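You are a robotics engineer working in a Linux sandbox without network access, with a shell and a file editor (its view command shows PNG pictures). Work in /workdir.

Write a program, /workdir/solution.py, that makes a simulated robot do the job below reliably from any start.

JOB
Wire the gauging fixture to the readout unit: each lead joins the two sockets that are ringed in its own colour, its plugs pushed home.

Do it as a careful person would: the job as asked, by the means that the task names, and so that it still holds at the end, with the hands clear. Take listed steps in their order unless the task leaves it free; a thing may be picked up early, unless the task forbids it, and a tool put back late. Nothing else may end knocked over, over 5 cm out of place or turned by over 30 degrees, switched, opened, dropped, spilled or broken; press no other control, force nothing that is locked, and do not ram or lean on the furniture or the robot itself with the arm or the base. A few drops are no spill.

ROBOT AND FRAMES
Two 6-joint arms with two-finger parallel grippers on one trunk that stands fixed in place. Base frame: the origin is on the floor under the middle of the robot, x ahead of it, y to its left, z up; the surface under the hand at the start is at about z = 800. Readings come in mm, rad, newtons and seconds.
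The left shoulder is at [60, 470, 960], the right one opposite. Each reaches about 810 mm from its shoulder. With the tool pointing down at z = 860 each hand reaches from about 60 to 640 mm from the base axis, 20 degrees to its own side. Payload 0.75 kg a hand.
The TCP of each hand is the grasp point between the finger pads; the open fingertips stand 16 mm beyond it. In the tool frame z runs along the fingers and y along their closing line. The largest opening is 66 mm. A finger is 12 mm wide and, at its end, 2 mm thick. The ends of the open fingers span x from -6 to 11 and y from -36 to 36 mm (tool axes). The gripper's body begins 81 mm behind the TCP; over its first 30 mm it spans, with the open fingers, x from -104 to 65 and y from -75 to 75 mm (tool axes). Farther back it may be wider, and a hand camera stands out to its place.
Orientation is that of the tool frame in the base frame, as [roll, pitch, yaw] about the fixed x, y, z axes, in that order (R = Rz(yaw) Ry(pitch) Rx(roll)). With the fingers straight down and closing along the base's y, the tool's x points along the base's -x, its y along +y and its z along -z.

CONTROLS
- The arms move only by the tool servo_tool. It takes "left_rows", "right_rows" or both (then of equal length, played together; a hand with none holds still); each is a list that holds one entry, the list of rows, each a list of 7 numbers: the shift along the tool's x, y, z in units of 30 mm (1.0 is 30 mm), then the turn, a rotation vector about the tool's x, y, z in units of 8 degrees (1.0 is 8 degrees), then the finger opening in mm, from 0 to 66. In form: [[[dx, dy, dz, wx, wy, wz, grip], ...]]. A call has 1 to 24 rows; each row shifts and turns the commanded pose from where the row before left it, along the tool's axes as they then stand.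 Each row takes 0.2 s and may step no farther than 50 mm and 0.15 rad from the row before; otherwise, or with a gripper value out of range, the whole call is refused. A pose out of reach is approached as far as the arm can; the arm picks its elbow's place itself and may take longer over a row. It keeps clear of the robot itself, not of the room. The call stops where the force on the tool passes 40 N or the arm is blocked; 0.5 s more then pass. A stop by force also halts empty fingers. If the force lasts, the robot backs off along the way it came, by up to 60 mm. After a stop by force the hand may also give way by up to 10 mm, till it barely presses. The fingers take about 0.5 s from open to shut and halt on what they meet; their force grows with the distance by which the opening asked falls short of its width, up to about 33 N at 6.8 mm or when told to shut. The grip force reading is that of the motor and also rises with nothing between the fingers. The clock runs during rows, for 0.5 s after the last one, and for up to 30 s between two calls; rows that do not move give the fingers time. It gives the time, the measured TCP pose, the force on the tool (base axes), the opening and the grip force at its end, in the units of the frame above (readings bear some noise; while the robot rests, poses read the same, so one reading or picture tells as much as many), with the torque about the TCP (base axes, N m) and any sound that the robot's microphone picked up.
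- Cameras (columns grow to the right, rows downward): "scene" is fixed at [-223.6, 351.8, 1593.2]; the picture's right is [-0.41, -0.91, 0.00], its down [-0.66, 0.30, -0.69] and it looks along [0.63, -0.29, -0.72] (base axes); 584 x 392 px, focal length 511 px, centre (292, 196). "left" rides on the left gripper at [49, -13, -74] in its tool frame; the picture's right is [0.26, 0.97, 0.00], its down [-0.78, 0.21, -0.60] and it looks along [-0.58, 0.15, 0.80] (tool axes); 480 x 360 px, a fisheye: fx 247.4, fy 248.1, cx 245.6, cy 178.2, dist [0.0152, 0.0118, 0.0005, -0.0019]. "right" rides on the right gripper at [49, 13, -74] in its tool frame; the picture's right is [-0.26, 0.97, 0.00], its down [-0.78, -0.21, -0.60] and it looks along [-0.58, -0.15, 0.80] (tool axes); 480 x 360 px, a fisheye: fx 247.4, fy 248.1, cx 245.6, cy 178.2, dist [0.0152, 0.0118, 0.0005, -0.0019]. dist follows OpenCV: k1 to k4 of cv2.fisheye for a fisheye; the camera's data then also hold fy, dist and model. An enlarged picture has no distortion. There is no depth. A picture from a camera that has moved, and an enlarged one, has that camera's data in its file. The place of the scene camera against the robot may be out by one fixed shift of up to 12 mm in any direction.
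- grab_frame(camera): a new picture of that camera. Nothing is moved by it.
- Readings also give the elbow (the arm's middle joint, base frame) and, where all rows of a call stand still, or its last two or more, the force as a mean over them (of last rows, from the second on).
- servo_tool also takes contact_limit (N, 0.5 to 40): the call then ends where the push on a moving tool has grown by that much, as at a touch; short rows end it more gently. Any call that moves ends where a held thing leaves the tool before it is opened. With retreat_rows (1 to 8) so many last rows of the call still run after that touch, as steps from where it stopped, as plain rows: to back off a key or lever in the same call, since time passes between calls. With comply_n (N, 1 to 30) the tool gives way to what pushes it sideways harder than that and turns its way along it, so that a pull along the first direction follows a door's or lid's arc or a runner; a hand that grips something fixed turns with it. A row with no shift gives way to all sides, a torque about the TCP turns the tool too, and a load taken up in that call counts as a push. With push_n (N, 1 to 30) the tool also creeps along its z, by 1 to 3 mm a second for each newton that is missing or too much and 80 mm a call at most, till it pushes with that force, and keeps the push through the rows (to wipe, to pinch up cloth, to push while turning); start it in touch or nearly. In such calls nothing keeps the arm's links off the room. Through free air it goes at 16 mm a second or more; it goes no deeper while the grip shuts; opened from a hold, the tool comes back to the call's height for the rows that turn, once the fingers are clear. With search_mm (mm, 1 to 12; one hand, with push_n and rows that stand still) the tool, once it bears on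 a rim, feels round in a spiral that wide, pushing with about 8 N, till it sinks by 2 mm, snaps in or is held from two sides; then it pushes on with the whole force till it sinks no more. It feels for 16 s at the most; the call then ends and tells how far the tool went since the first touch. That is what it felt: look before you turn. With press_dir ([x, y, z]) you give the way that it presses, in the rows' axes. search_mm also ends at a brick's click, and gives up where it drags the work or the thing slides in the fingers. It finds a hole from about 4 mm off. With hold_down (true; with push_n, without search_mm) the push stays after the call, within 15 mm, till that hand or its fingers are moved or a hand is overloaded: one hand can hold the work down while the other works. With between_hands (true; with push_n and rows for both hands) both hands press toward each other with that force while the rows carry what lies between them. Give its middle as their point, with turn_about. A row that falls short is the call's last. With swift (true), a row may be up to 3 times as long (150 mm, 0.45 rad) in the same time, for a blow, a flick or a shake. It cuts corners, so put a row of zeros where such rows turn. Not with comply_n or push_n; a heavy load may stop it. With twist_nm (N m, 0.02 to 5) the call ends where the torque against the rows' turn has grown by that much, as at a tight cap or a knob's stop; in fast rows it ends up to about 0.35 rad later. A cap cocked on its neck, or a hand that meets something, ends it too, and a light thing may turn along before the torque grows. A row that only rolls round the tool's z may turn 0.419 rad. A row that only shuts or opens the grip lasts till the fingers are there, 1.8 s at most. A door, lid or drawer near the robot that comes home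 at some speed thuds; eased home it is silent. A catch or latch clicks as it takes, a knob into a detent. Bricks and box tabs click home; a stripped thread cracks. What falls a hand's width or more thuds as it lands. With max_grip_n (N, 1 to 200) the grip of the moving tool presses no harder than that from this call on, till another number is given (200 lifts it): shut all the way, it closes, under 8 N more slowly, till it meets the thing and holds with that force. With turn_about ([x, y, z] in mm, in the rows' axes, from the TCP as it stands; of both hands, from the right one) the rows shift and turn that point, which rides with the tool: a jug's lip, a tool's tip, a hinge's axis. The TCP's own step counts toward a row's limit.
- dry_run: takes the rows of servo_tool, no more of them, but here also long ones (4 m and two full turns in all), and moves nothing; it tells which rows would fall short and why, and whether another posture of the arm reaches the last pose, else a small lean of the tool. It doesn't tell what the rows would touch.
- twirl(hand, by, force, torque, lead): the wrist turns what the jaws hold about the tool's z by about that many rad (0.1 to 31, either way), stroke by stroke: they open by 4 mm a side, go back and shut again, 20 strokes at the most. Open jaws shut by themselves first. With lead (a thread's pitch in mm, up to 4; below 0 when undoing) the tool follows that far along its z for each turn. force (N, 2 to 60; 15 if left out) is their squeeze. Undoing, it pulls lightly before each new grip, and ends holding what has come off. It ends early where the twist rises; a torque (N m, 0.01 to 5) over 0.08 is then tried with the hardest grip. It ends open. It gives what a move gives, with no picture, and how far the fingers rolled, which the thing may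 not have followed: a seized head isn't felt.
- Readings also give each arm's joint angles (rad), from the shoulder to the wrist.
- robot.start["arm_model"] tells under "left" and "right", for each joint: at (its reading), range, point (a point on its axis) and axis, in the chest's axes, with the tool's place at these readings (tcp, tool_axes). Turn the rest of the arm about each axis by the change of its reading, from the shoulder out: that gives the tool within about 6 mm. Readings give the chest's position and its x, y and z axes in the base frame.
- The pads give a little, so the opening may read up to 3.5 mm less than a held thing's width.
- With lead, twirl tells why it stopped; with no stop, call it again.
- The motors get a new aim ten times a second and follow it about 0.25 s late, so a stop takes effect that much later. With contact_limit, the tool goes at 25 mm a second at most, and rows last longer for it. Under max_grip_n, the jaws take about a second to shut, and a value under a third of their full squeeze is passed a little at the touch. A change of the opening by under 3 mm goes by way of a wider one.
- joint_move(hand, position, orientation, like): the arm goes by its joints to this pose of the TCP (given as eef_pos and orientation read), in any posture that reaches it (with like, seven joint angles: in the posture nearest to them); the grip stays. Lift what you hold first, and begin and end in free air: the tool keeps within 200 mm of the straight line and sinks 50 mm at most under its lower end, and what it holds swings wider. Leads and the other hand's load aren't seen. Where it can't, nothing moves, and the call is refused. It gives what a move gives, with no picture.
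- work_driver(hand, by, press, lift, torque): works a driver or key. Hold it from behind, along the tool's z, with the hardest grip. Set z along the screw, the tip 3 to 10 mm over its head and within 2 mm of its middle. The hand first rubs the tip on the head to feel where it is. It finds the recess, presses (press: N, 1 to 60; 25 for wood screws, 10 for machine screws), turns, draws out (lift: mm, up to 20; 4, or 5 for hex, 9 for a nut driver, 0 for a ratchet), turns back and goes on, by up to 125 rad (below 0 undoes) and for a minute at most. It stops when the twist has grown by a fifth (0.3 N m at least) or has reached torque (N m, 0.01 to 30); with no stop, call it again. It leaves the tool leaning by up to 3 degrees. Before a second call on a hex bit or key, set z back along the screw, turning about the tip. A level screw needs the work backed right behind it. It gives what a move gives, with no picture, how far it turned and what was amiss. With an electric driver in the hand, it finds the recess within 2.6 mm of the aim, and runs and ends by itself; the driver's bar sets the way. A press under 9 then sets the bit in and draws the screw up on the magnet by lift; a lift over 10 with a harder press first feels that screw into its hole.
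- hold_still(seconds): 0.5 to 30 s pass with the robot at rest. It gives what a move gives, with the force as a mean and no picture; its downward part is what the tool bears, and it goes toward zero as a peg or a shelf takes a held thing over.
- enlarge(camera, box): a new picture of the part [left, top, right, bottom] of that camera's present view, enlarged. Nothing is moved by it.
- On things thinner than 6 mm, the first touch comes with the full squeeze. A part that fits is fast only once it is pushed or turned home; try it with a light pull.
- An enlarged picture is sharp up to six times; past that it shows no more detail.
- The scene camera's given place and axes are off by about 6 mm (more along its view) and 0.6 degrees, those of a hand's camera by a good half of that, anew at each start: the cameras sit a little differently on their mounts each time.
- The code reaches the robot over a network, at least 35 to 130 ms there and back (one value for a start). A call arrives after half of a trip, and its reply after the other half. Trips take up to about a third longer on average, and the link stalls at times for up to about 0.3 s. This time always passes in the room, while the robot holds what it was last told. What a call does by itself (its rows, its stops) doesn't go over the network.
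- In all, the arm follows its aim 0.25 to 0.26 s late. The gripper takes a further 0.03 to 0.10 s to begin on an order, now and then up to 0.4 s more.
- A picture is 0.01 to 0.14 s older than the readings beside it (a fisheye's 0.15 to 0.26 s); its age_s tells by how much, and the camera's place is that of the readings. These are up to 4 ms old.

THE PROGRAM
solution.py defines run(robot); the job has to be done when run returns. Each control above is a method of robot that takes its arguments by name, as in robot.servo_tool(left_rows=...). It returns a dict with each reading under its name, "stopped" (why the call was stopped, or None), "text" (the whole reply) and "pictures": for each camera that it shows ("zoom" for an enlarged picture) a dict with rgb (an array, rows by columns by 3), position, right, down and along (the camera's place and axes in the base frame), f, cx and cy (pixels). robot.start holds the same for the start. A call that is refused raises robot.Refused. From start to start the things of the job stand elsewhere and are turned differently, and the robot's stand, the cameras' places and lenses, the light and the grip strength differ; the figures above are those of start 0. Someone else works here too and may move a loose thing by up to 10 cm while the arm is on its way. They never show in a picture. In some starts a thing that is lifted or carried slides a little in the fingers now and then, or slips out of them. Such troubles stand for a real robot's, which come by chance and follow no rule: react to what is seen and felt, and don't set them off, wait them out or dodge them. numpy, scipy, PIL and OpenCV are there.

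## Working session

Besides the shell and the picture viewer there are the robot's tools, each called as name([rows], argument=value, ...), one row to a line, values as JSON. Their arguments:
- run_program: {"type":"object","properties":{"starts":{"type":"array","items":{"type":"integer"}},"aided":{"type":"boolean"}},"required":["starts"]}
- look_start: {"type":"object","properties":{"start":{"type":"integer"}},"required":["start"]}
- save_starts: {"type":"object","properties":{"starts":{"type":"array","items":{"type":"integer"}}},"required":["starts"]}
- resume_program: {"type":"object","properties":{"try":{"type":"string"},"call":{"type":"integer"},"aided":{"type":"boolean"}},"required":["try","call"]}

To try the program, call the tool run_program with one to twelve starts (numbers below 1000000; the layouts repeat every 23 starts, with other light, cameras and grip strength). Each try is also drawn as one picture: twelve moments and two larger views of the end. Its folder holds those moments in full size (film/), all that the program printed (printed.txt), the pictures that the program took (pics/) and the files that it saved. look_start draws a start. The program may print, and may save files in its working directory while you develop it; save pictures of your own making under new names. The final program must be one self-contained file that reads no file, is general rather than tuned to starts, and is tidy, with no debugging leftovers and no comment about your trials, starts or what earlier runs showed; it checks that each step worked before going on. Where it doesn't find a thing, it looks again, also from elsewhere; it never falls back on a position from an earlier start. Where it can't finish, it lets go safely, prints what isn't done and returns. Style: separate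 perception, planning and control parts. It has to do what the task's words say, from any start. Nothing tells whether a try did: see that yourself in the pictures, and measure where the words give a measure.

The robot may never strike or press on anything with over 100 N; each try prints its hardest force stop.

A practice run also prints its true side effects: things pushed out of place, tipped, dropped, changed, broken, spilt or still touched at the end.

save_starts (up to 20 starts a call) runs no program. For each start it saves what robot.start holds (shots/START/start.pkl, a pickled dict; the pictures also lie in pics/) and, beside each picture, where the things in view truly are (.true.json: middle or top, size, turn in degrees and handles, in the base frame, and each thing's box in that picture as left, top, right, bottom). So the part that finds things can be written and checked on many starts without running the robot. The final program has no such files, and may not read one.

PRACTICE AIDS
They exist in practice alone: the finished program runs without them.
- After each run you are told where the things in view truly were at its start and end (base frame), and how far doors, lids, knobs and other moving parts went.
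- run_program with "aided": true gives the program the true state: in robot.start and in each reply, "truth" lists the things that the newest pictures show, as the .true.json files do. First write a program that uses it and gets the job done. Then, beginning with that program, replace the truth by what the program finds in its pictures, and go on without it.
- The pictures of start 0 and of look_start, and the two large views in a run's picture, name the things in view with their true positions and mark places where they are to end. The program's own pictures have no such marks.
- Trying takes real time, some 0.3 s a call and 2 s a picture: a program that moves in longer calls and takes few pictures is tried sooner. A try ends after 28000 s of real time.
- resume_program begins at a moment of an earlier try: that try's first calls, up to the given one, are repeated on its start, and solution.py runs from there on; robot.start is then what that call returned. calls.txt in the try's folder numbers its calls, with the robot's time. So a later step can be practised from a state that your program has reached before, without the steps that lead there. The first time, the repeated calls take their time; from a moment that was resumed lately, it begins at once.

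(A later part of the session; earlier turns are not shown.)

```bash
cd /workdir; cat src/24_plugs.py; cat dev/mr.py dev/replay.py
```

```text
# ---------------------------------------------------------------- plugs

def plug_points(eye, face, axis, along, radius, turn):
    """Points on plugs; `turn` runs round each plug from the side that faces the eye."""
    face, axis = face[..., None, :], axis[..., None, :]
    side = unit(np.cross(axis, eye - face))
    near = np.cross(side, axis)
    out = np.cos(turn)[:, None] * near + np.sin(turn)[:, None] * side
    return face + along[:, None] * axis + radius[:, None] * out


def plug_samples(picture, face, axis, along, radius, degrees):
    """A picture's shades at all combinations of these places on each plug."""
    pattern = grid(along, radius, np.radians(degrees)).T
    return picture.sample(plug_points(picture.eye, face, axis, *pattern), picture.shades)


def blackness(shades):
    """High for dark grey, lower for what is light or, like a shadow on the mat, coloured."""
    return -shades[..., 2] - 1.5 * norm(shades[..., :2])


def plug_likeness(picture, face, axis):
    """Scores plug poses, whatever the colour, by how pin, band, barrel and boot stand out."""
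    look = functools.partial(plug_samples, picture, face, axis)
    flanks = look([-4, -9, -15, -22], [PLUG_RADIUS + 3], [-90, 90])
    shoulders, beside_pin = look([-31, -35], [7.0], [-90, 90]), look([5, 8], [6.0], [-90, 90])
    ground = np.median(np.concatenate([flanks, shoulders, beside_pin], -2), -2, keepdims=True)

    def unlike(shades):
        change = shades - ground
        return norm(change[..., :2]) + 0.3 * np.maximum(change[..., 2], 0)

    def lowest(values, share):
        return np.sort(values, -1)[..., :round(share * values.shape[-1])].mean(-1)

    pin, band = look([3, 6], [2.5], [-20, 20]), look([-3.5, -7], [PLUG_RADIUS], [-40, 0, 40])
    barrel = look([-12, -18, -23.5], [PLUG_RADIUS], [-50, -20, 20, 50])
    boot, cable = look([-29.5, -32, -34], [3.0], [-25, 25]), look([-40], [-3, -1, 1, 3], [90])
    black, plain = blackness(boot).mean(-1), lowest(unlike(flanks), 0.6)
    cues = np.stack([(lowest(unlike(pin), 0.75) - lowest(unlike(beside_pin), 0.75)) / 0.1,
                     (lowest(unlike(band), 0.67) - plain) / 0.15,
                     (lowest(unlike(barrel), 0.85) - plain) / 0.06,
                     (black + lowest(-blackness(barrel), 0.5)) / 1.0,
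                     (black - np.median(blackness(shoulders), -1)) / 0.8,
                     (black - blackness(cable).mean(-1)) / 0.6], -1).clip(0)
    clear = np.concatenate([pin, band, barrel, boot], -2)[..., 3].mean(-1) > 0.85
    return clear * np.prod(cues / (1 + cues), -1) ** (1 / 3)


def plug_colour(picture, face, axis):
    """The colour of a barrel, judged against its metal band."""
    look = functools.partial(plug_samples, picture, face, axis)
    barrel = look([-13, -18, -23], [PLUG_RADIUS], np.arange(-60, 61, 20))
    band = look([-5.3], [PLUG_RADIUS], [-30, 0, 30])
    return name_tint(barrel.mean(0)[:2] - 0.5 * np.median(band, 0)[:2])


def outline_marks(eye, plug, held):
    """Marks on the borders of a plug's parts that show well from the eye.

    Each is: along, radius, turn (degrees), a step along and a step outward that lead into the
    part, and whether that part is the black boot. Fingers shade a held plug's flanks.
    """
    ahead = (eye - plug.face) @ plug.axis
    rim = np.degrees(np.arccos(PLUG_RADIUS / norm(np.cross(eye - plug.face, plug.axis))))
    arc = np.arange(-60, 61, 15)
    flanks = [-1.2, -9.6] if held else [-1.2, *np.arange(-23.5, -10, 2.2)]
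    marks = [(s, PLUG_RADIUS, d, 0, -1, 0) for s in flanks for d in (-rim, rim)]
    marks += [(-25.4, 5.9, d, 0.7, -0.7, 0) for d in (-rim, rim)]
    marks += [(-0.35, 6.1, d, -0.7, -0.7, 0) for d in (-rim, rim)]
    marks += [(s, 4 + 0.17 * (s - BARREL_END), d, 0, -1, 1) for s in (-28, -31, -34) for d in (-rim, rim)]
    marks += [(0, 5.7, d, -1, 0, 0) for d in (arc[1:-1] if ahead < 0 else (-135, -120, 120, 135))]
    marks += [(COLLAR_END, 6.6, d, 1, 0, 0) for d in arc]
    marks += [(BAND_END, 6.6, d, -1, 0, 0) for d in arc]
    marks += [(BARREL_END, 5.3 if ahead > BARREL_END else 4.0, d, 1, 0, 0) for d in arc[1:-1]]
    marks += [(BOOT_END, 2.3 if ahead > BOOT_END else 2.0, d, -1, 0, 0) for d in (-25, 0, 25)]
    return np.array(marks, float).T


def outline_pixels(picture, plug, marks, inward=0):
    along, radius = marks[0] + inward * marks[3], marks[1] + inward * marks[4]
    return picture.project(plug_points(picture.eye, plug.face, plug.axis, along, radius, np.radians(marks[2])))


def outline_edges(picture, plug, marks, reach):
    """The edges near a plug's outline: pixels, inward normals, pixels per mm, validity."""
    edge = outline_pixels(picture, plug, marks)
    normals = unit(outline_pixels(picture, plug, marks, 1) - edge)
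    scale = picture.focal[0] / norm(plug.face - picture.eye)
    span = max(reach * scale, 1.5) + 1.5
    steps = np.linspace(-span, span, 2 * int(2 * span) + 1)
    pixels = edge[:, None] + steps[:, None] * normals[:, None]
    profile = np.where(marks[5][:, None], -0.6 * picture.read(pixels, picture.brightness),
                       picture.read(pixels, picture.paint[plug.colour]))
    rise = profile[:, 4:] - profile[:, :-4]
    index = (rise * (1 - 0.4 * (steps[2:-2] / span) ** 2)).argmax(1)
    offset = steps[2] + peak_offset(rise, index) * (steps[1] - steps[0])
    valid = (rise.max(1) > 6) & (index > 0) & (index < rise.shape[1] - 1) & picture.inside(edge, span)
    return edge + offset[:, None] * normals, normals, scale, valid


def fit_plug(picture, start, expected, up, spreads, held=False):
    """Fits a plug's outline to a picture, beginning at `start`.

    `spreads` tell how far it may be from `expected`: along its axis, sideways and toward `up`
    (mm), and turned sideways and upward (rad). The score is the share of edges that fit.
    """
    side = unit(np.cross(up, expected.axis))
    basis = np.array([expected.axis, side, np.cross(expected.axis, side)])
    middle, spreads = BARREL_END / 2, np.array(spreads, float)

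    def plug_of(values):
        axis = unit(expected.axis + np.tan(values[3:]) @ basis[1:])
        return Plug(start.colour, expected.at(middle) + values[:3] @ basis - middle * axis, axis)

    def misfits(values):
        return ((outline_pixels(picture, plug_of(values), marks) - edges) * normals).sum(1)

    turned = basis @ start.axis
    values = np.r_[basis @ (start.at(middle) - expected.at(middle)), np.arctan2(turned[1:], turned[0])]
    for reach in (1.6, 1.2, 0.8, 0.5):
        marks = outline_marks(picture.eye, plug_of(values), held)
        edges, normals, scale, valid = outline_edges(picture, plug_of(values), marks, reach)
        noise = 0.3 + 0.07 * scale
        for _ in range(3):
            base = misfits(values)
            slopes = np.array([(misfits(values + step) - base) * 1e3 for step in np.eye(5) * 1e-3]).T
            weights = valid / (1 + (base / (0.4 + 0.4 * reach * scale)) ** 2) ** 2 / noise ** 2
            normal = slopes.T @ (slopes * weights[:, None]) + np.diag(spreads ** -2)
            values = values - np.linalg.solve(normal, slopes.T @ (weights * base) + values / spreads ** 2)
    plug = plug_of(values)
    plug.score = float(np.mean(valid & (np.abs(misfits(values)) < 0.5 + 0.25 * scale)))
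    return plug


def plug_with_boot(picture, place):
    """The plug that fits best with its boot near a dark spot on the table, if any does."""
    trials = grid([-2, 0, 2], [-2, 0, 2], np.arange(0, 2 * np.pi, 0.09))
    axes = level(trials[:, 2])
    faces = place + trials * [1, 1, 0] - BOOT_MIDDLE * axes
    likeness = plug_likeness(picture, faces, axes)
    if likeness.max() < 0.2:
        return None
    face, axis = faces[likeness.argmax()], axes[likeness.argmax()]
    best = guess = Plug(plug_colour(picture, face, axis), face, axis)
    for turn, pivot in [(0, 0), *grid([0.1, -0.1], [BOOT_MIDDLE, BAND_END]), (0.2, GRIP_AT), (-0.2, GRIP_AT)]:
        axis = rot(turn * UP) @ guess.axis
        start = Plug(guess.colour, guess.at(pivot) - pivot * axis, axis)
        plug = fit_plug(picture, start, start, UP, [5, 5, 0.4, 0.3, 0.02])
        best = max(best, plug, key=lambda plug: plug.score)
        if best.score > 0.78:
            break
    return best if best.score > 0.42 and plug_colour(picture, best.face, best.axis) == best.colour else None


def find_lying_plugs(picture, floor):
    """The plugs that a picture shows lying at the height of a floor, the surest first."""
    places, shades, clear = picture.top_view(floor + PLUG_RADIUS)
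    disc = cv2.getStructuringElement(cv2.MORPH_ELLIPSE, (11, 11))
    dark = cv2.morphologyEx(blackness(shades), cv2.MORPH_TOPHAT, disc)
    spots = peaks(cv2.GaussianBlur(dark * clear, (0, 0), 1.2), 0.25, 5)[:80]
    plugs = [plug_with_boot(picture, place) for place in places[tuple(spots.T)]]
    plugs = sorted(filter(None, plugs), key=lambda plug: -plug.score)
    return [plug for k, plug in enumerate(plugs)
            if all(norm(plug.at(GRIP_AT) - other.at(GRIP_AT)) > 10 for other in plugs[:k])]


def find_cable(picture, floor, colour):
    """Straight bits of a lead's cable that lie on the green mat: each one's place and direction."""
    places, shades, clear = picture.top_view(floor + CABLE_RADIUS)
    mat = np.percentile((shades[..., :2] @ TINTS["green"])[clear > 0.5], 70)
    tint = TINTS["red" if colour == "yellow" else colour]   # the way that it differs from the mat
    disc = cv2.getStructuringElement(cv2.MORPH_ELLIPSE, (7, 7))
    ridges = cv2.morphologyEx(np.float32(shades[..., :2] @ tint), cv2.MORPH_TOPHAT, disc)
    spots = peaks(cv2.GaussianBlur(ridges * clear, (0, 0), 1), 0.025, 3)[:600]
    ways = level(np.radians(np.arange(0, 180, 7.5)))
    pattern = grid([-12, -6, 0, 6, 12], [-7, 0, 7]) @ np.stack([ways, np.cross(UP, ways)], 1)
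    bits = []
    for place in places[tuple(spots.T)]:
        samples = picture.sample(place + pattern, picture.shades).reshape(len(ways), 5, 3, 4)
        middle, sides = samples[:, :, 1], samples[:, :, ::2]
        contrast = ((middle[:, :, None] - sides)[..., :2] @ tint).min((1, 2))
        on_mat = (sides[..., :2] @ TINTS["green"]).min((1, 2)) > 0.55 * mat
        best = (contrast * (on_mat & (samples[..., 3].min((1, 2)) > 0.5))).argmax()
        own, ground = middle[best].mean(0), sides[best].mean((0, 1))
        if (on_mat[best] and contrast[best] > 0.04 and own[2] > ground[2] - 0.2
                and name_tint(own[:2] - 0.3 * ground[:2]) == colour):
            bits.append((place, ways[best]))
    return [(place, way) for place, way in bits
            if sum(norm(other - place) < 35 and norm(np.cross(other - place, way)) < 4 for other, _ in bits) > 2]


def trace_cable(picture, plug, floor, length=200):
    """Follows a lying plug's cable: a point for each mm, and how much of the cable shows there."""
    def tints(points):
        return picture.sample(points, picture.shades)[..., :3] * [1, 1, 0.25]

    def likeness(points, headings):
        across = np.multiply.outer([-1, 0, 1], level(headings + np.pi / 2))
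        return np.exp(-(norm(tints(points + across) - own).min(0) / spread) ** 2)

    start, heading = np.r_[plug.at(BOOT_END)[:2], floor + 1.5 * CABLE_RADIUS], np.arctan2(*-plug.axis[1::-1])
    beside = tints(start + grid(np.arange(3, 14), [-9, -1, 0, 1, 9]) @ level(heading + np.array([0, np.pi / 2])))
    own, ground = np.median(beside.reshape(-1, 5, 3)[:, 1:4], (0, 1)), np.median(beside[::5], 0)
    spread = 0.55 * norm(own - ground) + 0.01
    paths, headings, scores = start[None, None], np.array([[heading]]), np.zeros(1)
    bends = np.linspace(-0.24, 0.24, 7)
    for _ in range(length // 5):
        parents, bend = np.repeat(np.arange(len(paths)), len(bends)), np.tile(bends, len(paths))
        ways = headings[parents, -1] + bend
        steps = paths[parents, -1:] + np.arange(1, 6)[:, None] * level(ways)[:, None]
        gains = scores[parents] + likeness(steps, ways[:, None]).mean(1) - 4 * bend ** 2
        best = np.argsort(-gains)
        cells = np.rint(np.c_[steps[best, -1, :2], ways[best] / 0.08])
        best = best[np.sort(np.unique(cells, axis=0, return_index=True)[1])[:300]]
        paths, scores = np.hstack([paths[parents[best]], steps[best]]), gains[best]
        headings = np.c_[headings[parents[best]], np.repeat(ways[best, None], 5, 1)]
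    return paths[0], likeness(paths[0], headings[0])


def leads_on_top(picture, plug, floor):
    """The colours of the leads that lie across a plug's cable near the plug."""
    points, likeness = trace_cable(picture, plug, floor)
    shades = picture.sample(points, picture.shades)
    shown = np.flatnonzero(np.convolve(likeness > 0.4, np.ones(3), "same") == 3)
    colours = set()
    for before, after in zip(np.r_[-1, shown], shown):
        gap = shades[before + 1:after]
        if 3 < len(gap) < 40 and gap[:, 3].min() > 0.5 and likeness[before + 1:after].min() < 0.1:
            colours.add(name_tint(gap[len(gap) // 2, :2]))
    return colours - {plug.colour}


def leads_beside(picture, plug):
    """The colours of the leads that lie where the fingers would close on a plug."""
    def shades_at(offsets):
        return plug_samples(picture, plug.face, plug.axis, np.arange(-24, -7), offsets, [-90, 90])

    mat = np.median(shades_at(np.arange(9, 30)), 0)
    names = [name_tint(shade[:2] - 0.3 * mat[:2]) for shade in shades_at(np.arange(8.5, 14))
             if shade[3] > 0.5 and shade[2] > mat[2] - 0.1 and norm(shade[:2] - mat[:2]) > 0.1]
    return {colour for colour in COLOURS if names.count(colour) > 20} - {plug.colour}


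def find_held_plug(picture, tool, expected):
    """The plug between the fingers, in the tool frame; it may have slid or swung there."""
    trials = grid(np.arange(-12, 12.1, 2), [-2, 0, 2], np.radians(np.arange(-32, 33, 8)))
    best = expected
    for slide, rise, swing in trials[np.argsort(norm(trials * [1, 1.5, 15]))]:
        axis = rot([0, swing, 0]) @ unit(expected.axis * [1, 0, 1])
        middle = expected.at(BARREL_END / 2) * [1, 0, 1] - rise * UP
        start = Plug(expected.colour, middle + (slide - BARREL_END / 2) * axis, axis).moved(tool)
        plug = fit_plug(picture, start, start, -tool[:3, 2], [5, 2, 4, 0.05, 0.3], held=True)
        if best is expected or plug.score > best.score:
            best = plug.moved(inverse(tool))
        if best.score > 0.8:
            break
    return best


def find_socketed_plug(picture, device, colour):
    """The plug of that colour as it fits best in line with its socket."""
    home = Plug(colour, device.socket(colour), device.inward)
    starts = [Plug(colour, home.at(-gap), home.axis) for gap in np.arange(0, 10, 1.5)]
    plugs = [fit_plug(picture, start, start, picture.eye - home.face, [5, 1.5, 0.3, 0.05, 0.02])
             for start in starts]
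    return max(plugs, key=lambda plug: plug.score)


# ---------------------------------------------------------------- fingers

def sight_fingers(shots, mount, width):
    """Finds the fingers' outline: they alone stay dark through all of one hand's pictures.

    Gives points on the fingers and, for each, the normal of the plane of sight that holds it.
    """
    picture = Picture(dict(shots[0], rgb=np.max([shot["rgb"] for shot in shots], 0)), mount)
    light = np.log(picture.brightness + 20)
    points, ahead, outward = [], [], []
    for side in (-1, 1):
        corners = finger_corners(width, side)[:2].reshape(-1, 3)
        pixels = picture.project(corners)
        hull = cv2.convexHull(pixels.astype(np.float32), returnPoints=False)[:, 0]
        for a, b in zip(hull, np.roll(hull, -1)):
            line = corners[b] - corners[a]
            if min(a, b) < 4 and norm(line) > 5:
                normal = unit(pixels[b] - pixels[a]) @ [[0, -1], [1, 0]]
                for share in np.linspace(0.08, 0.92, 14):
                    if (corners[a] + share * line)[2] > -8:
                        points.append(corners[a] + share * line)
                        ahead.append(points[-1] + unit(line))
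                        outward.append(normal * np.sign(normal @ (pixels[a] - pixels.mean(0))))
    points, ahead, outward = np.array(points), np.array(ahead), np.array(outward)

    shift = np.zeros(3)
    for step, count in ((1.5, 8), (0.5, 4)):
        steps = np.arange(-count, count + 1) * step
        shifts = shift + grid(steps, steps, steps * 1.4) @ picture.pose[:3, :3].T
        pixels = picture.project(points + shifts[:, None])
        gap = outward * step * 3.5
        rise = picture.read(pixels + gap, light) - picture.read(pixels - gap, light)
        shift = shifts[(np.clip(rise, -0.5, 0.6) * picture.inside(pixels, 9)).sum(1).argmax()]

    pixels, steps = picture.project(points + shift), np.arange(-6, 6.1, 0.5)
    profile = picture.read(pixels[:, None] + steps[:, None] * outward[:, None], picture.brightness)
    rise = profile[:, 4:] - profile[:, :-4]
    found = (rise.max(1) > 15) & picture.inside(pixels, 8)
    edges = pixels + (steps[2] + 0.5 * peak_offset(rise, rise.argmax(1)))[:, None] * outward
    along = edges + picture.project(ahead + shift) - pixels
    return points[found], unit(np.cross(picture.rays(edges), picture.rays(along)))[found]


import sys; sys.path.insert(0,'/workdir/dev')
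from replay import *
ims=[];names=[]
for a in sys.argv[1:]:
    run,ns=a.split(':'); ns=list(map(int,ns.split(','))); L,cal,Ps=load(run,lambda n:n in ns)
    for n in ns: ims.append(draw(Ps[n])); names.append(run.split('start')[1]+':'+str(n))
montage(ims,min(len(ims),3 if len(ims)<7 else 4),'/workdir/view/a.png',names,1 if len(ims)<7 else .8)
import sys; sys.path.insert(0,'/workdir/dev')
from lib import *; from rec import read; from cal1 import pictures; from m import montage; import pickle,glob,time
np.set_printoptions(precision=1,suppress=True,linewidth=200)
def load(run,only=None):
    run=sorted(glob.glob(f'/workdir/runs/{run}*'))[0]
    L=read(run+'/log.pkl',decode=False); cal=Calibration(L[0][3]); c=pickle.load(open(run+'/cal.pkl','rb'))
    for k,v in c['first'].items(): cal.add_device(Device(*v))
    cal.values={k:np.r_[v,np.zeros(len(cal.spreads[k])-len(v))] for k,v in c["values"].items()}
    keep=[]
    for e in L:
        if e[1] in('grab_frame','enlarge'):
            if only is not None and not only(e[0]): continue
            for p in e[3]['pictures'].values(): p['rgb']=cv2.imdecode(p['rgb'],1)
        keep.append(e)
    for p in L[0][3]['pictures'].values(): p['rgb']=cv2.imdecode(p['rgb'],1)
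    return L,cal,{P.n:P for P in pictures(keep,cal)}
def draw(P,plugs=(),mask=True):
    im=P.rgb[:,:,::-1].copy()
    if mask: cv2.drawContours(im,cv2.findContours((P.clear<.5).astype(np.uint8),cv2.RETR_LIST,cv2.CHAIN_APPROX_SIMPLE)[0],-1,(255,0,255),1)
    for p in plugs:
        for q in outline_pixels(P,p,outline_marks(P.eye,p,False)): cv2.circle(im,tuple(np.rint(np.clip(q,-99,999)).astype(int)),1,(0,0,0),-1)
    return im
def show(v): return f"<{v.colour[0]} {v.face} h{np.degrees(np.arctan2(v.axis[1],v.axis[0])):.0f} p{np.degrees(np.arcsin(v.axis[2])):.0f} s{v.score:.2f}>"
if __name__=='__main__':
    ns=list(map(int,sys.argv[2:])); L,cal,Ps=load(sys.argv[1],lambda n:n in ns)
    montage([draw(Ps[n]) for n in ns],min(len(ns),3 if len(ns)<7 else 4),'/workdir/view/a.png',ns,1 if len(ns)<7 else .8)
```

```bash
cd /workdir; OMP_NUM_THREADS=1 python dev/mr.py 026_start464:229,231,234,275 026_start482:147,149,167,173,183
```

```text
(no output)
```

View /workdir/view/a.png

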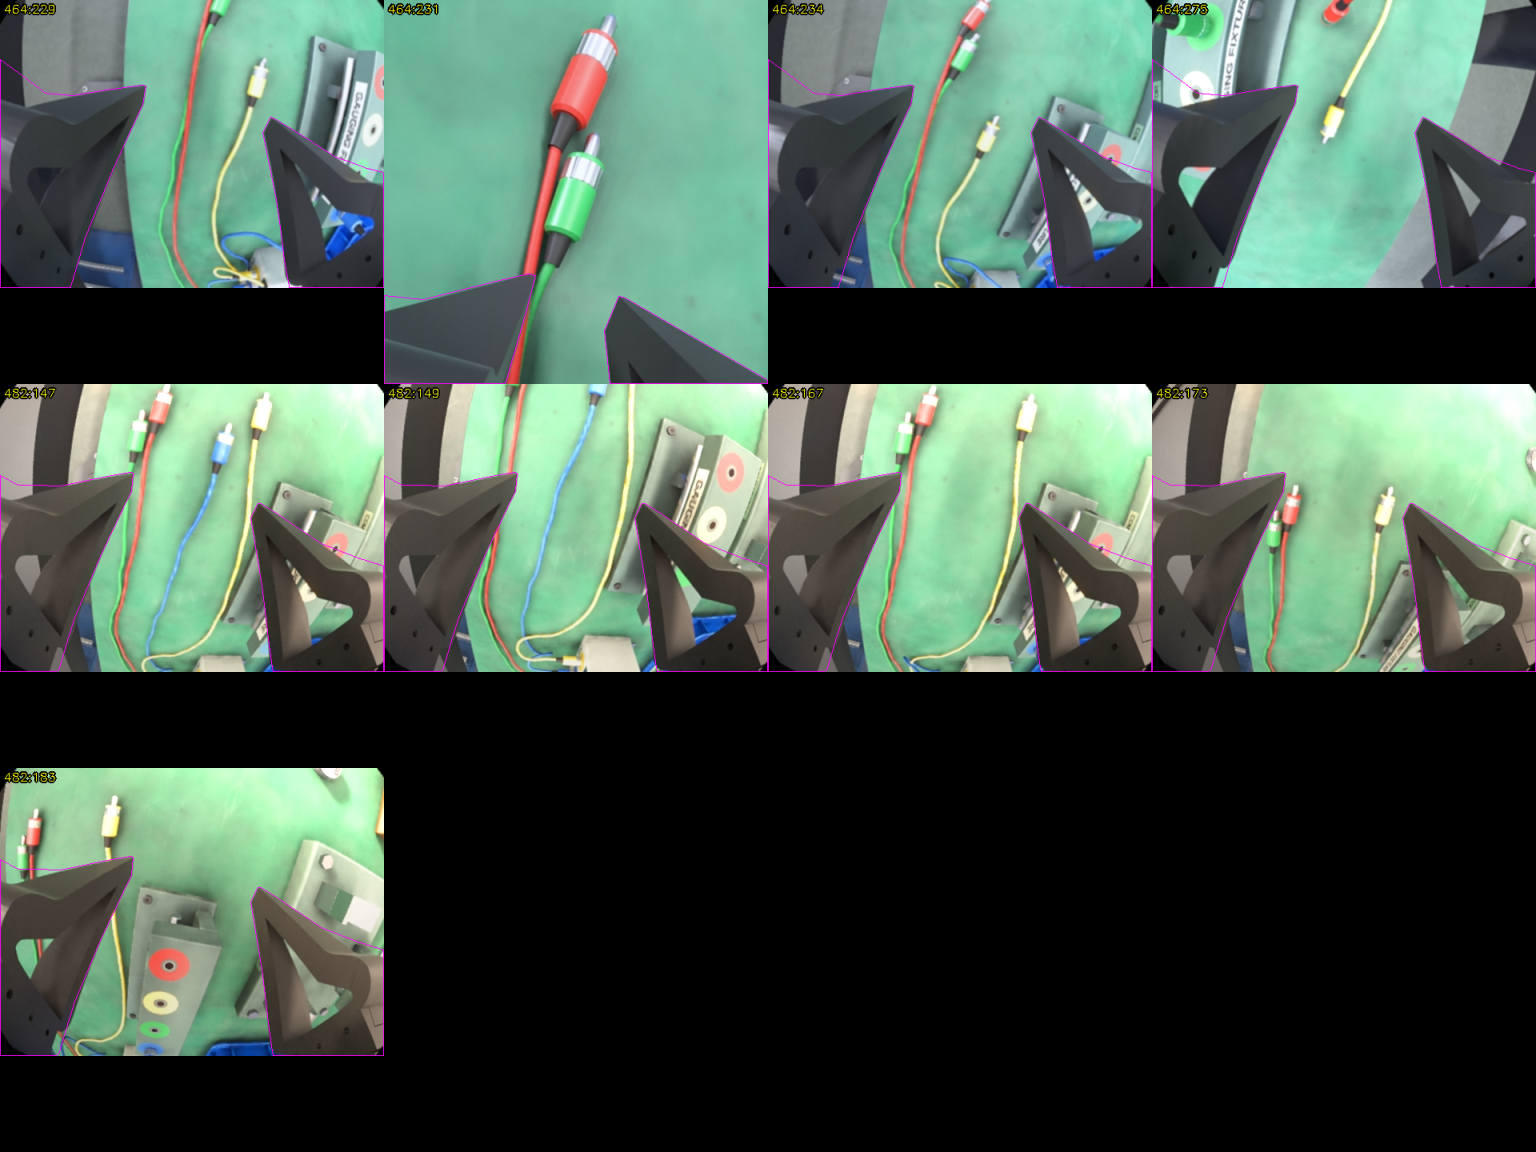

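```bash
cd /workdir; cat src/20_picture.py; ls dev/ds | head; sed -n 1,60p dev/pl4.py; cat dev/ds.py
```

```text
# ======================================================================================
# Perception
# ======================================================================================

HUES = {"red": 3.0, "yellow": 50.0, "green": 132.0, "blue": 215.0}
TINTS = {"red": (1, -0.1), "yellow": (0.1, -1), "green": (-0.8, -0.6), "blue": (-0.75, 0.66)}


def stated_pose(shot):
    """The camera's pose as the robot states it."""
    axes = np.array([shot["right"], shot["down"], shot["along"]]).T
    return frame(Rotation.from_matrix(axes).as_matrix(), shot["position"])


class Picture:
    """One picture with its lens and the best known pose of its camera."""

    def __init__(self, shot, pose, hand=None, joints=None):
        self.image = cv2.GaussianBlur(np.asarray(shot["rgb"], np.float32), (0, 0), 0.7)
        self.size = np.array(self.image.shape[1::-1])
        self.focal = np.array([shot["f"], shot.get("fy", shot["f"])], float)
        self.centre = np.array([shot["cx"], shot["cy"]], float) - 0.5
        self.dist = np.array(shot["dist"]) if shot.get("model") == "fisheye" else None
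        self.shot, self.pose, self.hand, self.joints = shot, pose, hand, joints
        self.clear = np.ones(self.image.shape[:2], np.float32)
        self.brightness = self.image.max(-1)

    def paint(self):
        """How much of each colour the pixels show; in strong light, yellow burns out to white."""
        red, green, blue = np.moveaxis(self.image, -1, 0)
        warm = np.minimum(red, green)
        glare = 1.5 * np.maximum(warm + 40 - max(np.percentile(warm, 99.8), 200), 0)
        return {"red": red - green, "yellow": warm - blue + glare,
                "green": green - (red + blue) / 2, "blue": blue - (red + green) / 2}

    def shades(self):
        """For each pixel: red over green, blue over green, the log of its light, and `clear`."""
        red, green, blue = np.moveaxis(self.image / (self.brightness[..., None] + 40), -1, 0)
        return np.dstack([red - green, blue - green, np.log(self.brightness + 20), self.clear])

    @property
    def eye(self):
        return self.pose[:3, 3]

    def _bend(self, angle):
        return np.polyval(np.r_[self.dist[::-1], 1.0], angle * angle)

    def project(self, points):
        """Pixels of points; those behind the camera land far outside of the picture."""
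        local = (points - self.eye) @ self.pose[:3, :3]
        if self.dist is None:
            flat = local[..., :2] / np.maximum(local[..., 2:], 1e-3)
        else:
            radius = np.hypot(local[..., 0], local[..., 1]) + 1e-9
            angle = np.arctan2(radius, local[..., 2])
            stretch = np.where(angle < 1.15, angle * self._bend(angle), 50.0)
            flat = local[..., :2] * (stretch / radius)[..., None]
        return self.centre + self.focal * flat

    def rays(self, pixels):
        """Unit vectors through pixels, in the camera's axes."""
        flat = (pixels - self.centre) / self.focal
        if self.dist is not None:
            radius = norm(flat)[..., None] + 1e-12
            angle = radius
            for _ in range(8):
                angle = radius / self._bend(angle)
            flat = flat * np.tan(np.minimum(angle, 1.5)) / radius
        return unit(np.concatenate([flat, np.ones_like(flat[..., :1])], -1))

    def inside(self, pixels, margin=0):
        return np.all((pixels >= margin) & (pixels <= self.size - 1 - margin), -1)

    def hide_fingers(self, tool, width):
        """Marks the pixels that the fingers cover as not clear."""
        for side in (-1, 1):
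            corners = apply(tool, finger_corners(width, side))
            for near, far in zip(corners, corners[1:]):
                pixels = np.clip(self.project(np.linspace(near, far, 4)), -3000, 3000)
                cv2.fillConvexPoly(self.clear, cv2.convexHull(pixels.reshape(-1, 2).astype(int)), 0)

    def box_around(self, point, radius):
        """The square part of the picture that shows a point with its surroundings."""
        half = int(np.clip(self.focal[0] * radius / norm(point - self.eye), 30, 170))
        middle = np.clip(self.project(point), half, self.size - half).astype(int)
        return [int(value) for value in np.r_[middle - half, middle + half]]

    def read(self, pixels, image=None):
        """The picture's values (or those of an image made from it) at pixels; 0 outside."""
        image = self.image if image is None else image
        flat = np.clip(pixels, -9, 9999).reshape(-1, 2).astype(np.float32)
        padded = np.pad(flat, ((0, -len(flat) % 1024), (0, 0))).reshape(-1, 1024, 2)
        values = cv2.remap(image, padded, None, cv2.INTER_LINEAR)
        return values.reshape(-1, *image.shape[2:])[:len(flat)].reshape(
            pixels.shape[:-1] + image.shape[2:])

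    def sample(self, points, image=None):
        return self.read(self.project(points), image)

    def top_view(self, height):
        """A map of a level plane with cells of 1.5 mm: places, shades and how well they show."""
        xs, ys = (self.eye[k] + np.arange(-330, 330, 1.5) for k in (0, 1))
        places = grid(xs, ys, [height]).reshape(len(xs), len(ys), 3)
        shades = self.sample(places, self.shades)
        return places, shades, shades[..., 3] * (norm(places - self.eye) < 1.8 * (self.eye[2] - height))


def hue_and_saturation(rgb):
    hsv = cv2.cvtColor(np.asarray(rgb, np.float32).reshape(-1, 1, 3), cv2.COLOR_RGB2HSV)
    hsv = hsv.reshape(np.shape(rgb))
    return hsv[..., 0], hsv[..., 1]


def hue_gap(hue, colour):
    return np.abs((hue - HUES[colour] + 180) % 360 - 180)


def name_tint(tint):
    """The lead's colour that a tint stands for; yellow is the one that burns out to white."""
    return "yellow" if norm(tint) < 0.11 else max(COLOURS, key=lambda colour: tint @ TINTS[colour])


def peaks(score, least, window):
    """Indices of the local maxima of a map, the highest first."""
    score = score.astype(np.float32)
    top = (score >= cv2.dilate(score, np.ones((window, window)))) & (score > least)
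    return np.argwhere(top)[np.argsort(-score[top])]


def peak_offset(values, index):
    """The sub-sample place of the maximum at `index` in each row of values."""
    rows, index = np.arange(len(values)), np.clip(index, 1, values.shape[1] - 2)
    before, at, after = (values[rows, index + k] for k in (-1, 0, 1))
    return index + np.clip(0.5 * (after - before) / np.maximum(2 * at - before - after, 1e-6), -1, 1)


014_start0.pkl
015_start15.pkl
015_start6.pkl
017_start1.pkl
017_start10.pkl
017_start13.pkl
017_start14.pkl
017_start2.pkl
017_start20.pkl
017_start21.pkl
import sys; sys.path.insert(0,'/workdir/dev')
from ds import *
from multiprocessing import Pool
cv2.setNumThreads(1)
DIRS={'red':0,'blue':135,'green':220,'yellow':280}
def colour_of(P,p):
    barrel = plug_samples(P, p.face, p.axis, [-13, -18, -23], [PLUG_RADIUS], np.arange(-60, 61, 20))
    band = plug_samples(P, p.face, p.axis, [-5.3], [PLUG_RADIUS], [-30, 0, 30])
    v=barrel.mean(0)[:2]-0.5*np.median(band,0)[:2]; a=np.degrees(np.arctan2(v[1],v[0]))
    return ('yellow' if norm(v)<.12 else min(DIRS,key=lambda c:abs((a-DIRS[c]+180)%360-180))),v
def work(o):
    P=picture(o); F=find_lying_plugs(P,o['z']); T=true_plugs(o,P); rows=[]
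    pl=Planner(o['cal']); pl.plugged={('fixture' if p[2]>850 else 'readout',c) for c,p,_ in o['truth'] if p[2]>820}
    for f in F:
        if not pl.is_loose(f,P.eye): continue
        m=[p for p in T if norm(f.at(-14.)-p.at(-14.))<10 and abs(f.axis@p.axis)>.8]
        f.colour,v=colour_of(P,f); best=None
        for turn in (0,.12,-.12):
            axis=rot(turn*UP)@f.axis; s=Plug(f.colour,f.at(GRIP_AT)-GRIP_AT*axis,axis); g=fit_plug(P,s,s,UP,[5,5,.4,.3,.02])
            if best is None or g.score>best.score: best=g
            if best.score>.8: break
        rows.append(dict(key=(o['run'].replace('_start','/'),o['n']),z='z' if P.dist is None else 'r',f=f,g=best,v=v,true=m[0] if m else None))
    return rows
if __name__=='__main__':
    with Pool(2) as pool: R=[r for x in pool.map(work,list(items()),4) for r in x]
    pickle.dump(R,open('/tmp/pl4.pkl','wb')); np.set_printoptions(precision=2)
    deg=lambda a,b:np.degrees(np.arccos(min(1,abs(a.axis@b.axis))))
    for c in COLOURS:
        t=[r for r in R if r['true'] and r['true'].colour==c and r['true'].visible]; b=[r for r in R if not r['true'] and r['f'].colour==c]
        v=np.array([r['v'] for r in t]); a=(np.degrees(np.arctan2(v[:,1],v[:,0]))-DIRS[c]+180)%360-180
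        print(c,len(t),'wrong',sum(r['f'].colour!=c for r in t),'ang',np.percentile(a,[0,5,50,95,100]).round(),'norm',np.percentile(norm(v),[0,5,50]),'fit',np.percentile([r['g'].score for r in t],[0,3,10,25,50]),'deg',np.percentile([deg(r['g'],r['true']) for r in t],[50,90,100]).round(1),'| bad',len(b),np.percentile([r['g'].score for r in b],[50,90,97,100]))
"""labelled set of lying plugs: python ds.py RUN... adds runs"""
import sys,os; sys.path.insert(0,'/workdir/dev')
from replay import *
D='/workdir/dev/ds'; os.makedirs(D,exist_ok=True)
def make(run):
    txt=open(glob.glob(f'/workdir/runs/{run}')[0]+'/my.txt').read().splitlines()
    ns=sorted({int(l.split()[0]) for l in txt if ' note_plugs ' in l})
    if len(ns)>40: ns=ns[:30]+ns[30::6]
    L,cal,Ps=load(run,lambda n:n in ns); out=[]
    for n,P in Ps.items():
        TP=[(t['name'].split()[0],np.array(t['centre']),t['yaw']) for t in P.truth or [] if t['name'].endswith('plug')]
        shot=dict(P.shot,rgb=cv2.imencode('.png',P.rgb)[1])
        out.append(dict(run=run,n=n,shot=shot,pose=P.pose,hand=P.hand,clear=np.packbits(P.clear>.5),truth=TP,z=cal.table_z))
    c=pickle.load(open(f'/workdir/runs/{run}/cal.pkl','rb'))
    # offsets of my frame: the devices tell them
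    T={k:[] for k in OWN_HAND}
    for e in L:
        for t in e[3].get('truth') or []:
            if t['name'].endswith('plug'):
                p=np.array(t['centre']); col=t['name'].split()[0]
                for k in T:
                    d=cal.device(k); q=d.socket(col)-13.5*d.inward
                    if norm(q-p)<25 and p[2]>825: T[k].append(q-p)
    off={OWN_HAND[k]:np.median(v,0) if v else np.zeros(3) for k,v in T.items()}
    start={k:v for k,v in L[0][3].items()}; start['pictures']={k:{**v,'rgb':None} for k,v in start['pictures'].items()}
    pickle.dump((out,off,start,c),open(f'{D}/{run}.pkl','wb')); print(run,len(out),off)
def items(pattern='*'):
    for f in sorted(glob.glob(f'{D}/{pattern}.pkl')):
        out,off,start,c=pickle.load(open(f,'rb')); cal=Calibration(start)
        for k,v in c['first'].items(): cal.add_device(Device(*v))
        cal.values={k:np.r_[v,np.zeros(len(cal.spreads[k])-len(v))] for k,v in c['values'].items()}
        for o in out: yield dict(o,off=off[o['hand']],cal=cal)
def picture(o):
    rgb=cv2.imdecode(o['shot']['rgb'],1); P=Picture(dict(o['shot'],rgb=rgb),o['pose'],o['hand']); P.rgb=rgb
    P.clear=np.unpackbits(o['clear'])[:P.clear.size].reshape(P.clear.shape).astype(np.float32); return P
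def true_plugs(o,P):
    R=[]
    for c,p,yaw in o['truth']:
        if 803<p[2]<811:
            ax=level(np.radians(yaw+90)); m=p+o['off']; m[2]=o['z']+6.5
            dark=lambda a:P.sample(m+grid([-15,-17,-19],[-3,-1.5,0,1.5,3])@[a,np.cross(UP,a)],np.where(P.clear>.5,P.brightness,255).astype(np.float32)+1).reshape(3,5).mean(0).min() or 999
            ax=min((ax,-ax),key=dark); pl=Plug(c,m+13.5*ax,ax)
            pts=pl.at(np.array([5,-5,-15,-25,-36.]))
            pl.visible=P.sample(pts,P.clear).min()>.99 and P.inside(P.project(pts),6).all() and norm(m-P.eye)<1.6*(P.eye[2]-806)
            R.append(pl)
    return R
if __name__=='__main__':
    for r in sys.argv[1:]: make(os.path.basename(r))
```

```bash
cd /workdir; cat src/10_geometry.py | sed -n 1,235p
```

```text
"""Wires the gauging fixture to the readout unit with the four coloured leads.

The hand cameras find the ringed sockets, and the same sightings calibrate the arms. Then each
plug is found, picked up with its pin in view of the camera, measured in the fingers, lined up
with the socket of its colour, pushed home and checked.

Parts: geometry, perception, calibration, planning, control and the job. Units: mm, rad, N.
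"""
import functools
import itertools
from dataclasses import dataclass, field

import cv2
import numpy as np
from scipy.optimize import least_squares, linear_sum_assignment
from scipy.spatial.transform import Rotation

# ======================================================================================
# Geometry
# ======================================================================================

HANDS = ("left", "right")
COLOURS = ("red", "yellow", "green", "blue")
UP = np.array([0.0, 0.0, 1.0])
TABLE_Z = 800.0

# A plug along its axis, measured from the face that meets the socket; the pin points to plus.
PLUG_RADIUS = 6.5
PIN_LENGTH = 9.0
COLLAR_END, BAND_END, BARREL_END, BOOT_END = -1.8, -8.8, -26.0, -36.0
GRIP_AT, BOOT_MIDDLE = -16.0, -31.0
LEAD_LENGTH, CABLE_RADIUS = 450.0, 2.0

# Cross sections of a finger in the tool frame: z, the span in x, the span in y from its pad.
FINGER = ((15.7, (-2.5, 7.5), (0, 1.7)), (-20, (-15.2, 14.7), (3.5, 17.7)),
          (-35, (-20, 22), (5, 23)), (-46, (-25, 29), (7, 26)), (-66, (-26, 29), (7, 26)))

FINGERTIP = np.array([2.5, 0.0, 15.7])

# The rest of the hand as boxes in the tool frame: rail, camera, its bracket, motor and wrist.
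HAND_BOXES = (((-18, -76, -105), (30, 76, -78)), ((45, -32, -100), (68, 32, -72)),
              ((-112, -22, -140), (-62, 22, -100)), ((-40, -40, -240), (40, 40, -105)))
CAMERA_PLACE, VIEW_ANGLE = np.array([49.0, 0.0, -74.0]), np.radians(13)

RING_RADIUS, SOCKET_PITCH = 14.0, 40.0
SOCKET_HEIGHT = {"fixture": 67.0, "readout": 29.5}

# Each device as boxes about the middle of its sockets; the large ones stand for what is behind and beside it.
DEVICE_BOXES = {
    "fixture": (((-17, -82, -67), (31, 82, 0)), ((-33, -92, -67), (48, 92, -59)),
                ((110, -130, -67), (400, 300, 90)), ((-300, 330, -67), (400, 900, 20))),
    "readout": (((0, -88, -30), (70, 88, 37.5)), ((110, -400, -30), (400, 140, 50)),
                ((-300, -900, -30), (400, -360, 60)))}


def other_of(pair, one):
    return next(other for other in pair if other != one)


def unit(v):
    v = np.asarray(v, float)
    return v / (np.linalg.norm(v, axis=-1, keepdims=True) + 1e-12)


def norm(v):
    return np.linalg.norm(v, axis=-1)


def rot(vector):
    return cv2.Rodrigues(np.asarray(vector, float))[0]


def rotvec(matrix):
    return Rotation.from_matrix(matrix).as_rotvec()


def frame(rotation, position):
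    pose = np.eye(4)
    pose[:3, :3], pose[:3, 3] = rotation, position
    return pose


def inverse(pose):
    return frame(pose[:3, :3].T, -pose[:3, :3].T @ pose[:3, 3])


def apply(pose, points):
    return np.asarray(points, float) @ pose[:3, :3].T + pose[:3, 3]


def shifted(pose, shift):
    return frame(pose[:3, :3], pose[:3, 3] + shift)


def level(heading):
    """The horizontal unit vector(s) of a heading."""
    heading = np.asarray(heading, float)
    return np.stack([np.cos(heading), np.sin(heading), 0 * heading], -1)


def angle_between(a, b):
    return float(np.arccos(np.clip(unit(a) @ unit(b), -1, 1)))


def wrap(angle):
    return (angle + np.pi) % (2 * np.pi) - np.pi


def grid(*axes):
    """All combinations of the given values, one to a row."""
    return np.stack(np.meshgrid(*axes, indexing="ij"), -1).reshape(-1, len(axes))


def finger_corners(width, side):
    """The four corners of each cross section of one finger, from its tip backward."""
    corners = np.array([grid(xs, ys, [z]) for z, xs, ys in FINGER])
    return (corners + [0, width / 2, 0]) * [1, side, 1]


@functools.lru_cache
def hand_points(opening):
    """Points all over the hand, in the tool frame."""
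    fingers = [finger_corners(opening, side) for side in (-1, 1)]
    parts = [np.linspace(corners[:-1], corners[1:], 4).reshape(-1, 3) for corners in fingers]
    parts.append(grid([-20, 0, 20], [0], np.arange(-70, -20, 10)))   # the gap behind the pads
    for low, high in HAND_BOXES:
        parts.append(grid(*[np.linspace(a, b, int((b - a) / 22) + 2) for a, b in zip(low, high)]))
    return np.concatenate(parts)


class Chain:
    """Kinematics of one arm, in terms of its six moving joints."""

    JOINTS = [0, 1, 3, 4, 5, 6]
    WEIGHT = np.array([1, 1, 1, 200, 200, 200.0])

    def __init__(self, start, hand):
        model = start["arm_model"][hand]
        chest = frame(np.array(start["chest axes"]).T, start["chest position"])
        self.home = np.array(model["at"])[self.JOINTS]
        self.range = np.array(model["range"])[self.JOINTS].T
        self.points = apply(chest, np.array(model["point"])[self.JOINTS])
        self.axes = unit(np.array(model["axis"])[self.JOINTS] @ chest[:3, :3].T)
        tool_axes = Rotation.from_matrix(np.array(model["tool_axes"]).T).as_matrix()
        self.tool = chest @ frame(tool_axes, model["tcp"])
        self.shoulder = self.points[1]

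    def links(self, q):
        """The tool's pose, the joints' axes and a point on each."""
        turn, shift, axes, points = np.eye(3), np.zeros(3), [], []
        for axis, point, angle in zip(self.axes, self.points, q - self.home):
            axes.append(turn @ axis)
            points.append(turn @ point + shift)
            turn = turn @ rot(axis * angle)
            shift = points[-1] - turn @ point
        return frame(turn, shift) @ self.tool, np.array(axes), np.array(points)

    def pose(self, q):
        return self.links(q)[0]

    def jacobian(self, q):
        pose, axes, points = self.links(q)
        return pose, np.vstack([np.cross(axes, pose[:3, 3] - points).T, axes.T])

    def solve(self, goal, q):
        """Joint angles near q that give the goal pose, and how far they miss it."""
        q, miss = np.array(q, float), np.inf
        for _ in range(40):
            pose, jacobian = self.jacobian(q)
            turn = rotvec(goal[:3, :3] @ pose[:3, :3].T)
            error = np.r_[goal[:3, 3] - pose[:3, 3], turn] * self.WEIGHT
            miss = norm(error)
            if miss < 0.005:
                break
            jacobian = jacobian * self.WEIGHT[:, None]
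            damping = min(miss, 30.0) * 5 * np.eye(6)
            step = np.linalg.solve(jacobian.T @ jacobian + damping, jacobian.T @ error)
            q += step * min(1.0, 0.5 / np.abs(step).max())
        return q, miss

    def posture(self, goal):
        """The joint angles for a pose with the elbow up and the wrist bent forward, if any."""
        wrist = apply(goal @ inverse(self.tool), self.points[4]) - self.shoulder
        arm = norm(self.points[2] - self.shoulder) + norm(self.points[4] - self.points[2])
        if norm(wrist) > arm:
            return None
        q = np.array([np.arctan2(wrist[1], wrist[0]) * self.axes[0, 2], 0.2, 1.5, 0.0, 1.2, 0.0])
        q, miss = self.solve(goal, q)
        if wrap(q[4]) < 0:
            q = q * [1, 1, 1, 1, -1, 1] + [0, 0, 0, np.pi, 0, np.pi]
        return wrap(q) if miss < 0.1 else None


@dataclass
class Device:
    """The fixture (sockets on top) or the readout (sockets in front): a row of four sockets."""

    kind: str
    middle: np.ndarray
    yaw: float
    colours: tuple = ()

    @property
    def row(self):
        return level(self.yaw + np.pi / 2)

    @property
    def inward(self):
        """The way that a plug goes in."""
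        return -UP if self.kind == "fixture" else level(self.yaw)

    @property
    def sockets(self):
        return self.middle + np.outer((np.arange(4) - 1.5) * SOCKET_PITCH, self.row)

    def socket(self, colour):
        return self.sockets[self.colours.index(colour)]


@dataclass
class Plug:
    """A plug by the middle of its front face and the way that its pin points."""

    colour: str
    face: np.ndarray
    axis: np.ndarray
    score: float = 0.0

    def at(self, along):
        return self.face + np.multiply.outer(along, self.axis)

    def moved(self, pose):
        return Plug(self.colour, apply(pose, self.face), pose[:3, :3] @ self.axis, self.score)
```

```bash
cd /workdir; ls dev/ds | tr '\n' ' '; echo; export OMP_NUM_THREADS=1; (python dev/ds.py runs/025_* > /tmp/a.txt 2>&1 &) ; python dev/ds.py runs/026_* runs/023_* runs/022_* | cut -c1-60; sleep 5; cat /tmp/a.txt | cut -c1-60; cat dev/pl3.py
```

```text
014_start0.pkl 015_start15.pkl 015_start6.pkl 017_start1.pkl 017_start10.pkl 017_start13.pkl 017_start14.pkl 017_start2.pkl 017_start20.pkl 017_start21.pkl 017_start3.pkl 017_start5.pkl 017_start7.pkl 017_start8.pkl 017_start9.pkl 
026_start460 16 {'left': array([0., 0., 0.]), 'right': array
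026_start464 34 {'left': array([0., 0., 0.]), 'right': array
026_start466 19 {'left': array([0., 0., 0.]), 'right': array
026_start467 16 {'left': array([0., 0., 0.]), 'right': array
026_start468 19 {'left': array([0., 0., 0.]), 'right': array
026_start472 19 {'left': array([0., 0., 0.]), 'right': array
026_start473 17 {'left': array([0., 0., 0.]), 'right': array
026_start475 16 {'left': array([0., 0., 0.]), 'right': array
026_start480 19 {'left': array([0., 0., 0.]), 'right': array
026_start482 32 {'left': array([0., 0., 0.]), 'right': array
023_start119 28 {'left': array([ 1. , -2.8,  0.9]), 'right':
023_start27 27 {'left': array([-0.1, -1.6,  0.2]), 'right': 
023_start50 33 {'left': array([-0.1, -1.5,  0.7]), 'right': 
023_start73 46 {'left': array([-0.1, -2.2,  0.1]), 'right': 
025_start299 36 {'left': array([0., 0., 0.]), 'right': array
025_start305 15 {'left': array([0., 0., 0.]), 'right': array
025_start306 12 {'left': array([0., 0., 0.]), 'right': array
025_start307 15 {'left': array([0., 0., 0.]), 'right': array
025_start311 13 {'left': array([0., 0., 0.]), 'right': array
025_start312 11 {'left': array([0., 0., 0.]), 'right': array
025_start313 10 {'left': array([0., 0., 0.]), 'right': array
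025_start314 10 {'left': array([0., 0., 0.]), 'right': array
025_start317 10 {'left': array([0., 0., 0.]), 'right': array
025_start319 33 {'left': array([0., 0., 0.]), 'right': array
025_start320 10 {'left': array([0., 0., 0.]), 'right': array
025_start321 10 {'left': array([0., 0., 0.]), 'right': array
import sys; sys.path.insert(0,'/workdir/dev')
from ds import *
from multiprocessing import Pool
cv2.setNumThreads(1)
def work(o):
    P=picture(o); t=time.process_time(); F=find_lying_plugs(P,o['z']); t=time.process_time()-t
    pl=Planner(o['cal']); pl.plugged={('fixture' if p[2]>850 else 'readout',c) for c,p,_ in o['truth'] if p[2]>820}
    F=[f for f in F if pl.is_loose(f,P.eye)]; T=true_plugs(o,P); rows=[]; used=set(); tag=(o['run'].replace('_start','/'),o['n'],'z' if P.dist is None else 'r')
    for p in T:
        m=[f for f in F if f.colour==p.colour and norm(f.at(-14.)-p.at(-14.))<12 and abs(f.axis@p.axis)>.8]
        if m: used.add(id(m[0])); rows.append(('hit',tag,p.colour,m[0].score,np.degrees(np.arccos(min(1,abs(m[0].axis@p.axis)))),m[0],p.visible))
        elif p.visible: rows.append(('miss',tag,p.colour,0,0,p,True))
    rows+=[('bad',tag,f.colour,f.score,0,f,True) for f in F if id(f) not in used]
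    return rows,t
if __name__=='__main__':
    O=list(items(sys.argv[2] if len(sys.argv)>2 else '*'))[::int(sys.argv[1])]
    with Pool(2) as pool: R=pool.map(work,O,4)
    rows=[r for x,_ in R for r in x]; pickle.dump(rows,open('/tmp/pl3.pkl','wb')); np.set_printoptions(precision=2)
    for z in 'rz':
        for c in COLOURS:
            h=[r for r in rows if r[0]=='hit' and r[2]==c and r[1][2]==z]; m=[r for r in rows if r[0]=='miss' and r[2]==c and r[1][2]==z]
            print(z,c,len(h),'miss',len(m),'score',np.percentile([r[3] for r in h],[3,15,50]),'deg',np.percentile([r[4] for r in h],[50,90,100]).round(1),'bad',np.round(sorted([r[3] for r in rows if r[0]=='bad' and r[2]==c and r[1][2]==z])[::-1][:8],2))
    print(len(O),'pictures',np.mean([t for _,t in R]).round(2),'s')Traceback (most recent call last):
  File "/workdir/dev/ds.py", line 48, in <module>
    for r in sys.argv[1:]: make(os.path.basename(r))
                           ~~~~^^^^^^^^^^^^^^^^^^^^^
  File "/workdir/dev/ds.py", line 6, in make
    txt=open(glob.glob(f'/workdir/runs/{run}')[0]+'/my.txt').read().splitlines()
        ~~~~^^^^^^^^^^^^^^^^^^^^^^^^^^^^^^^^^^^^^^^^^^^^^^^^
FileNotFoundError: [Errno 2] No such file or directory: '/workdir/runs/022_start201/my.txt'
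```

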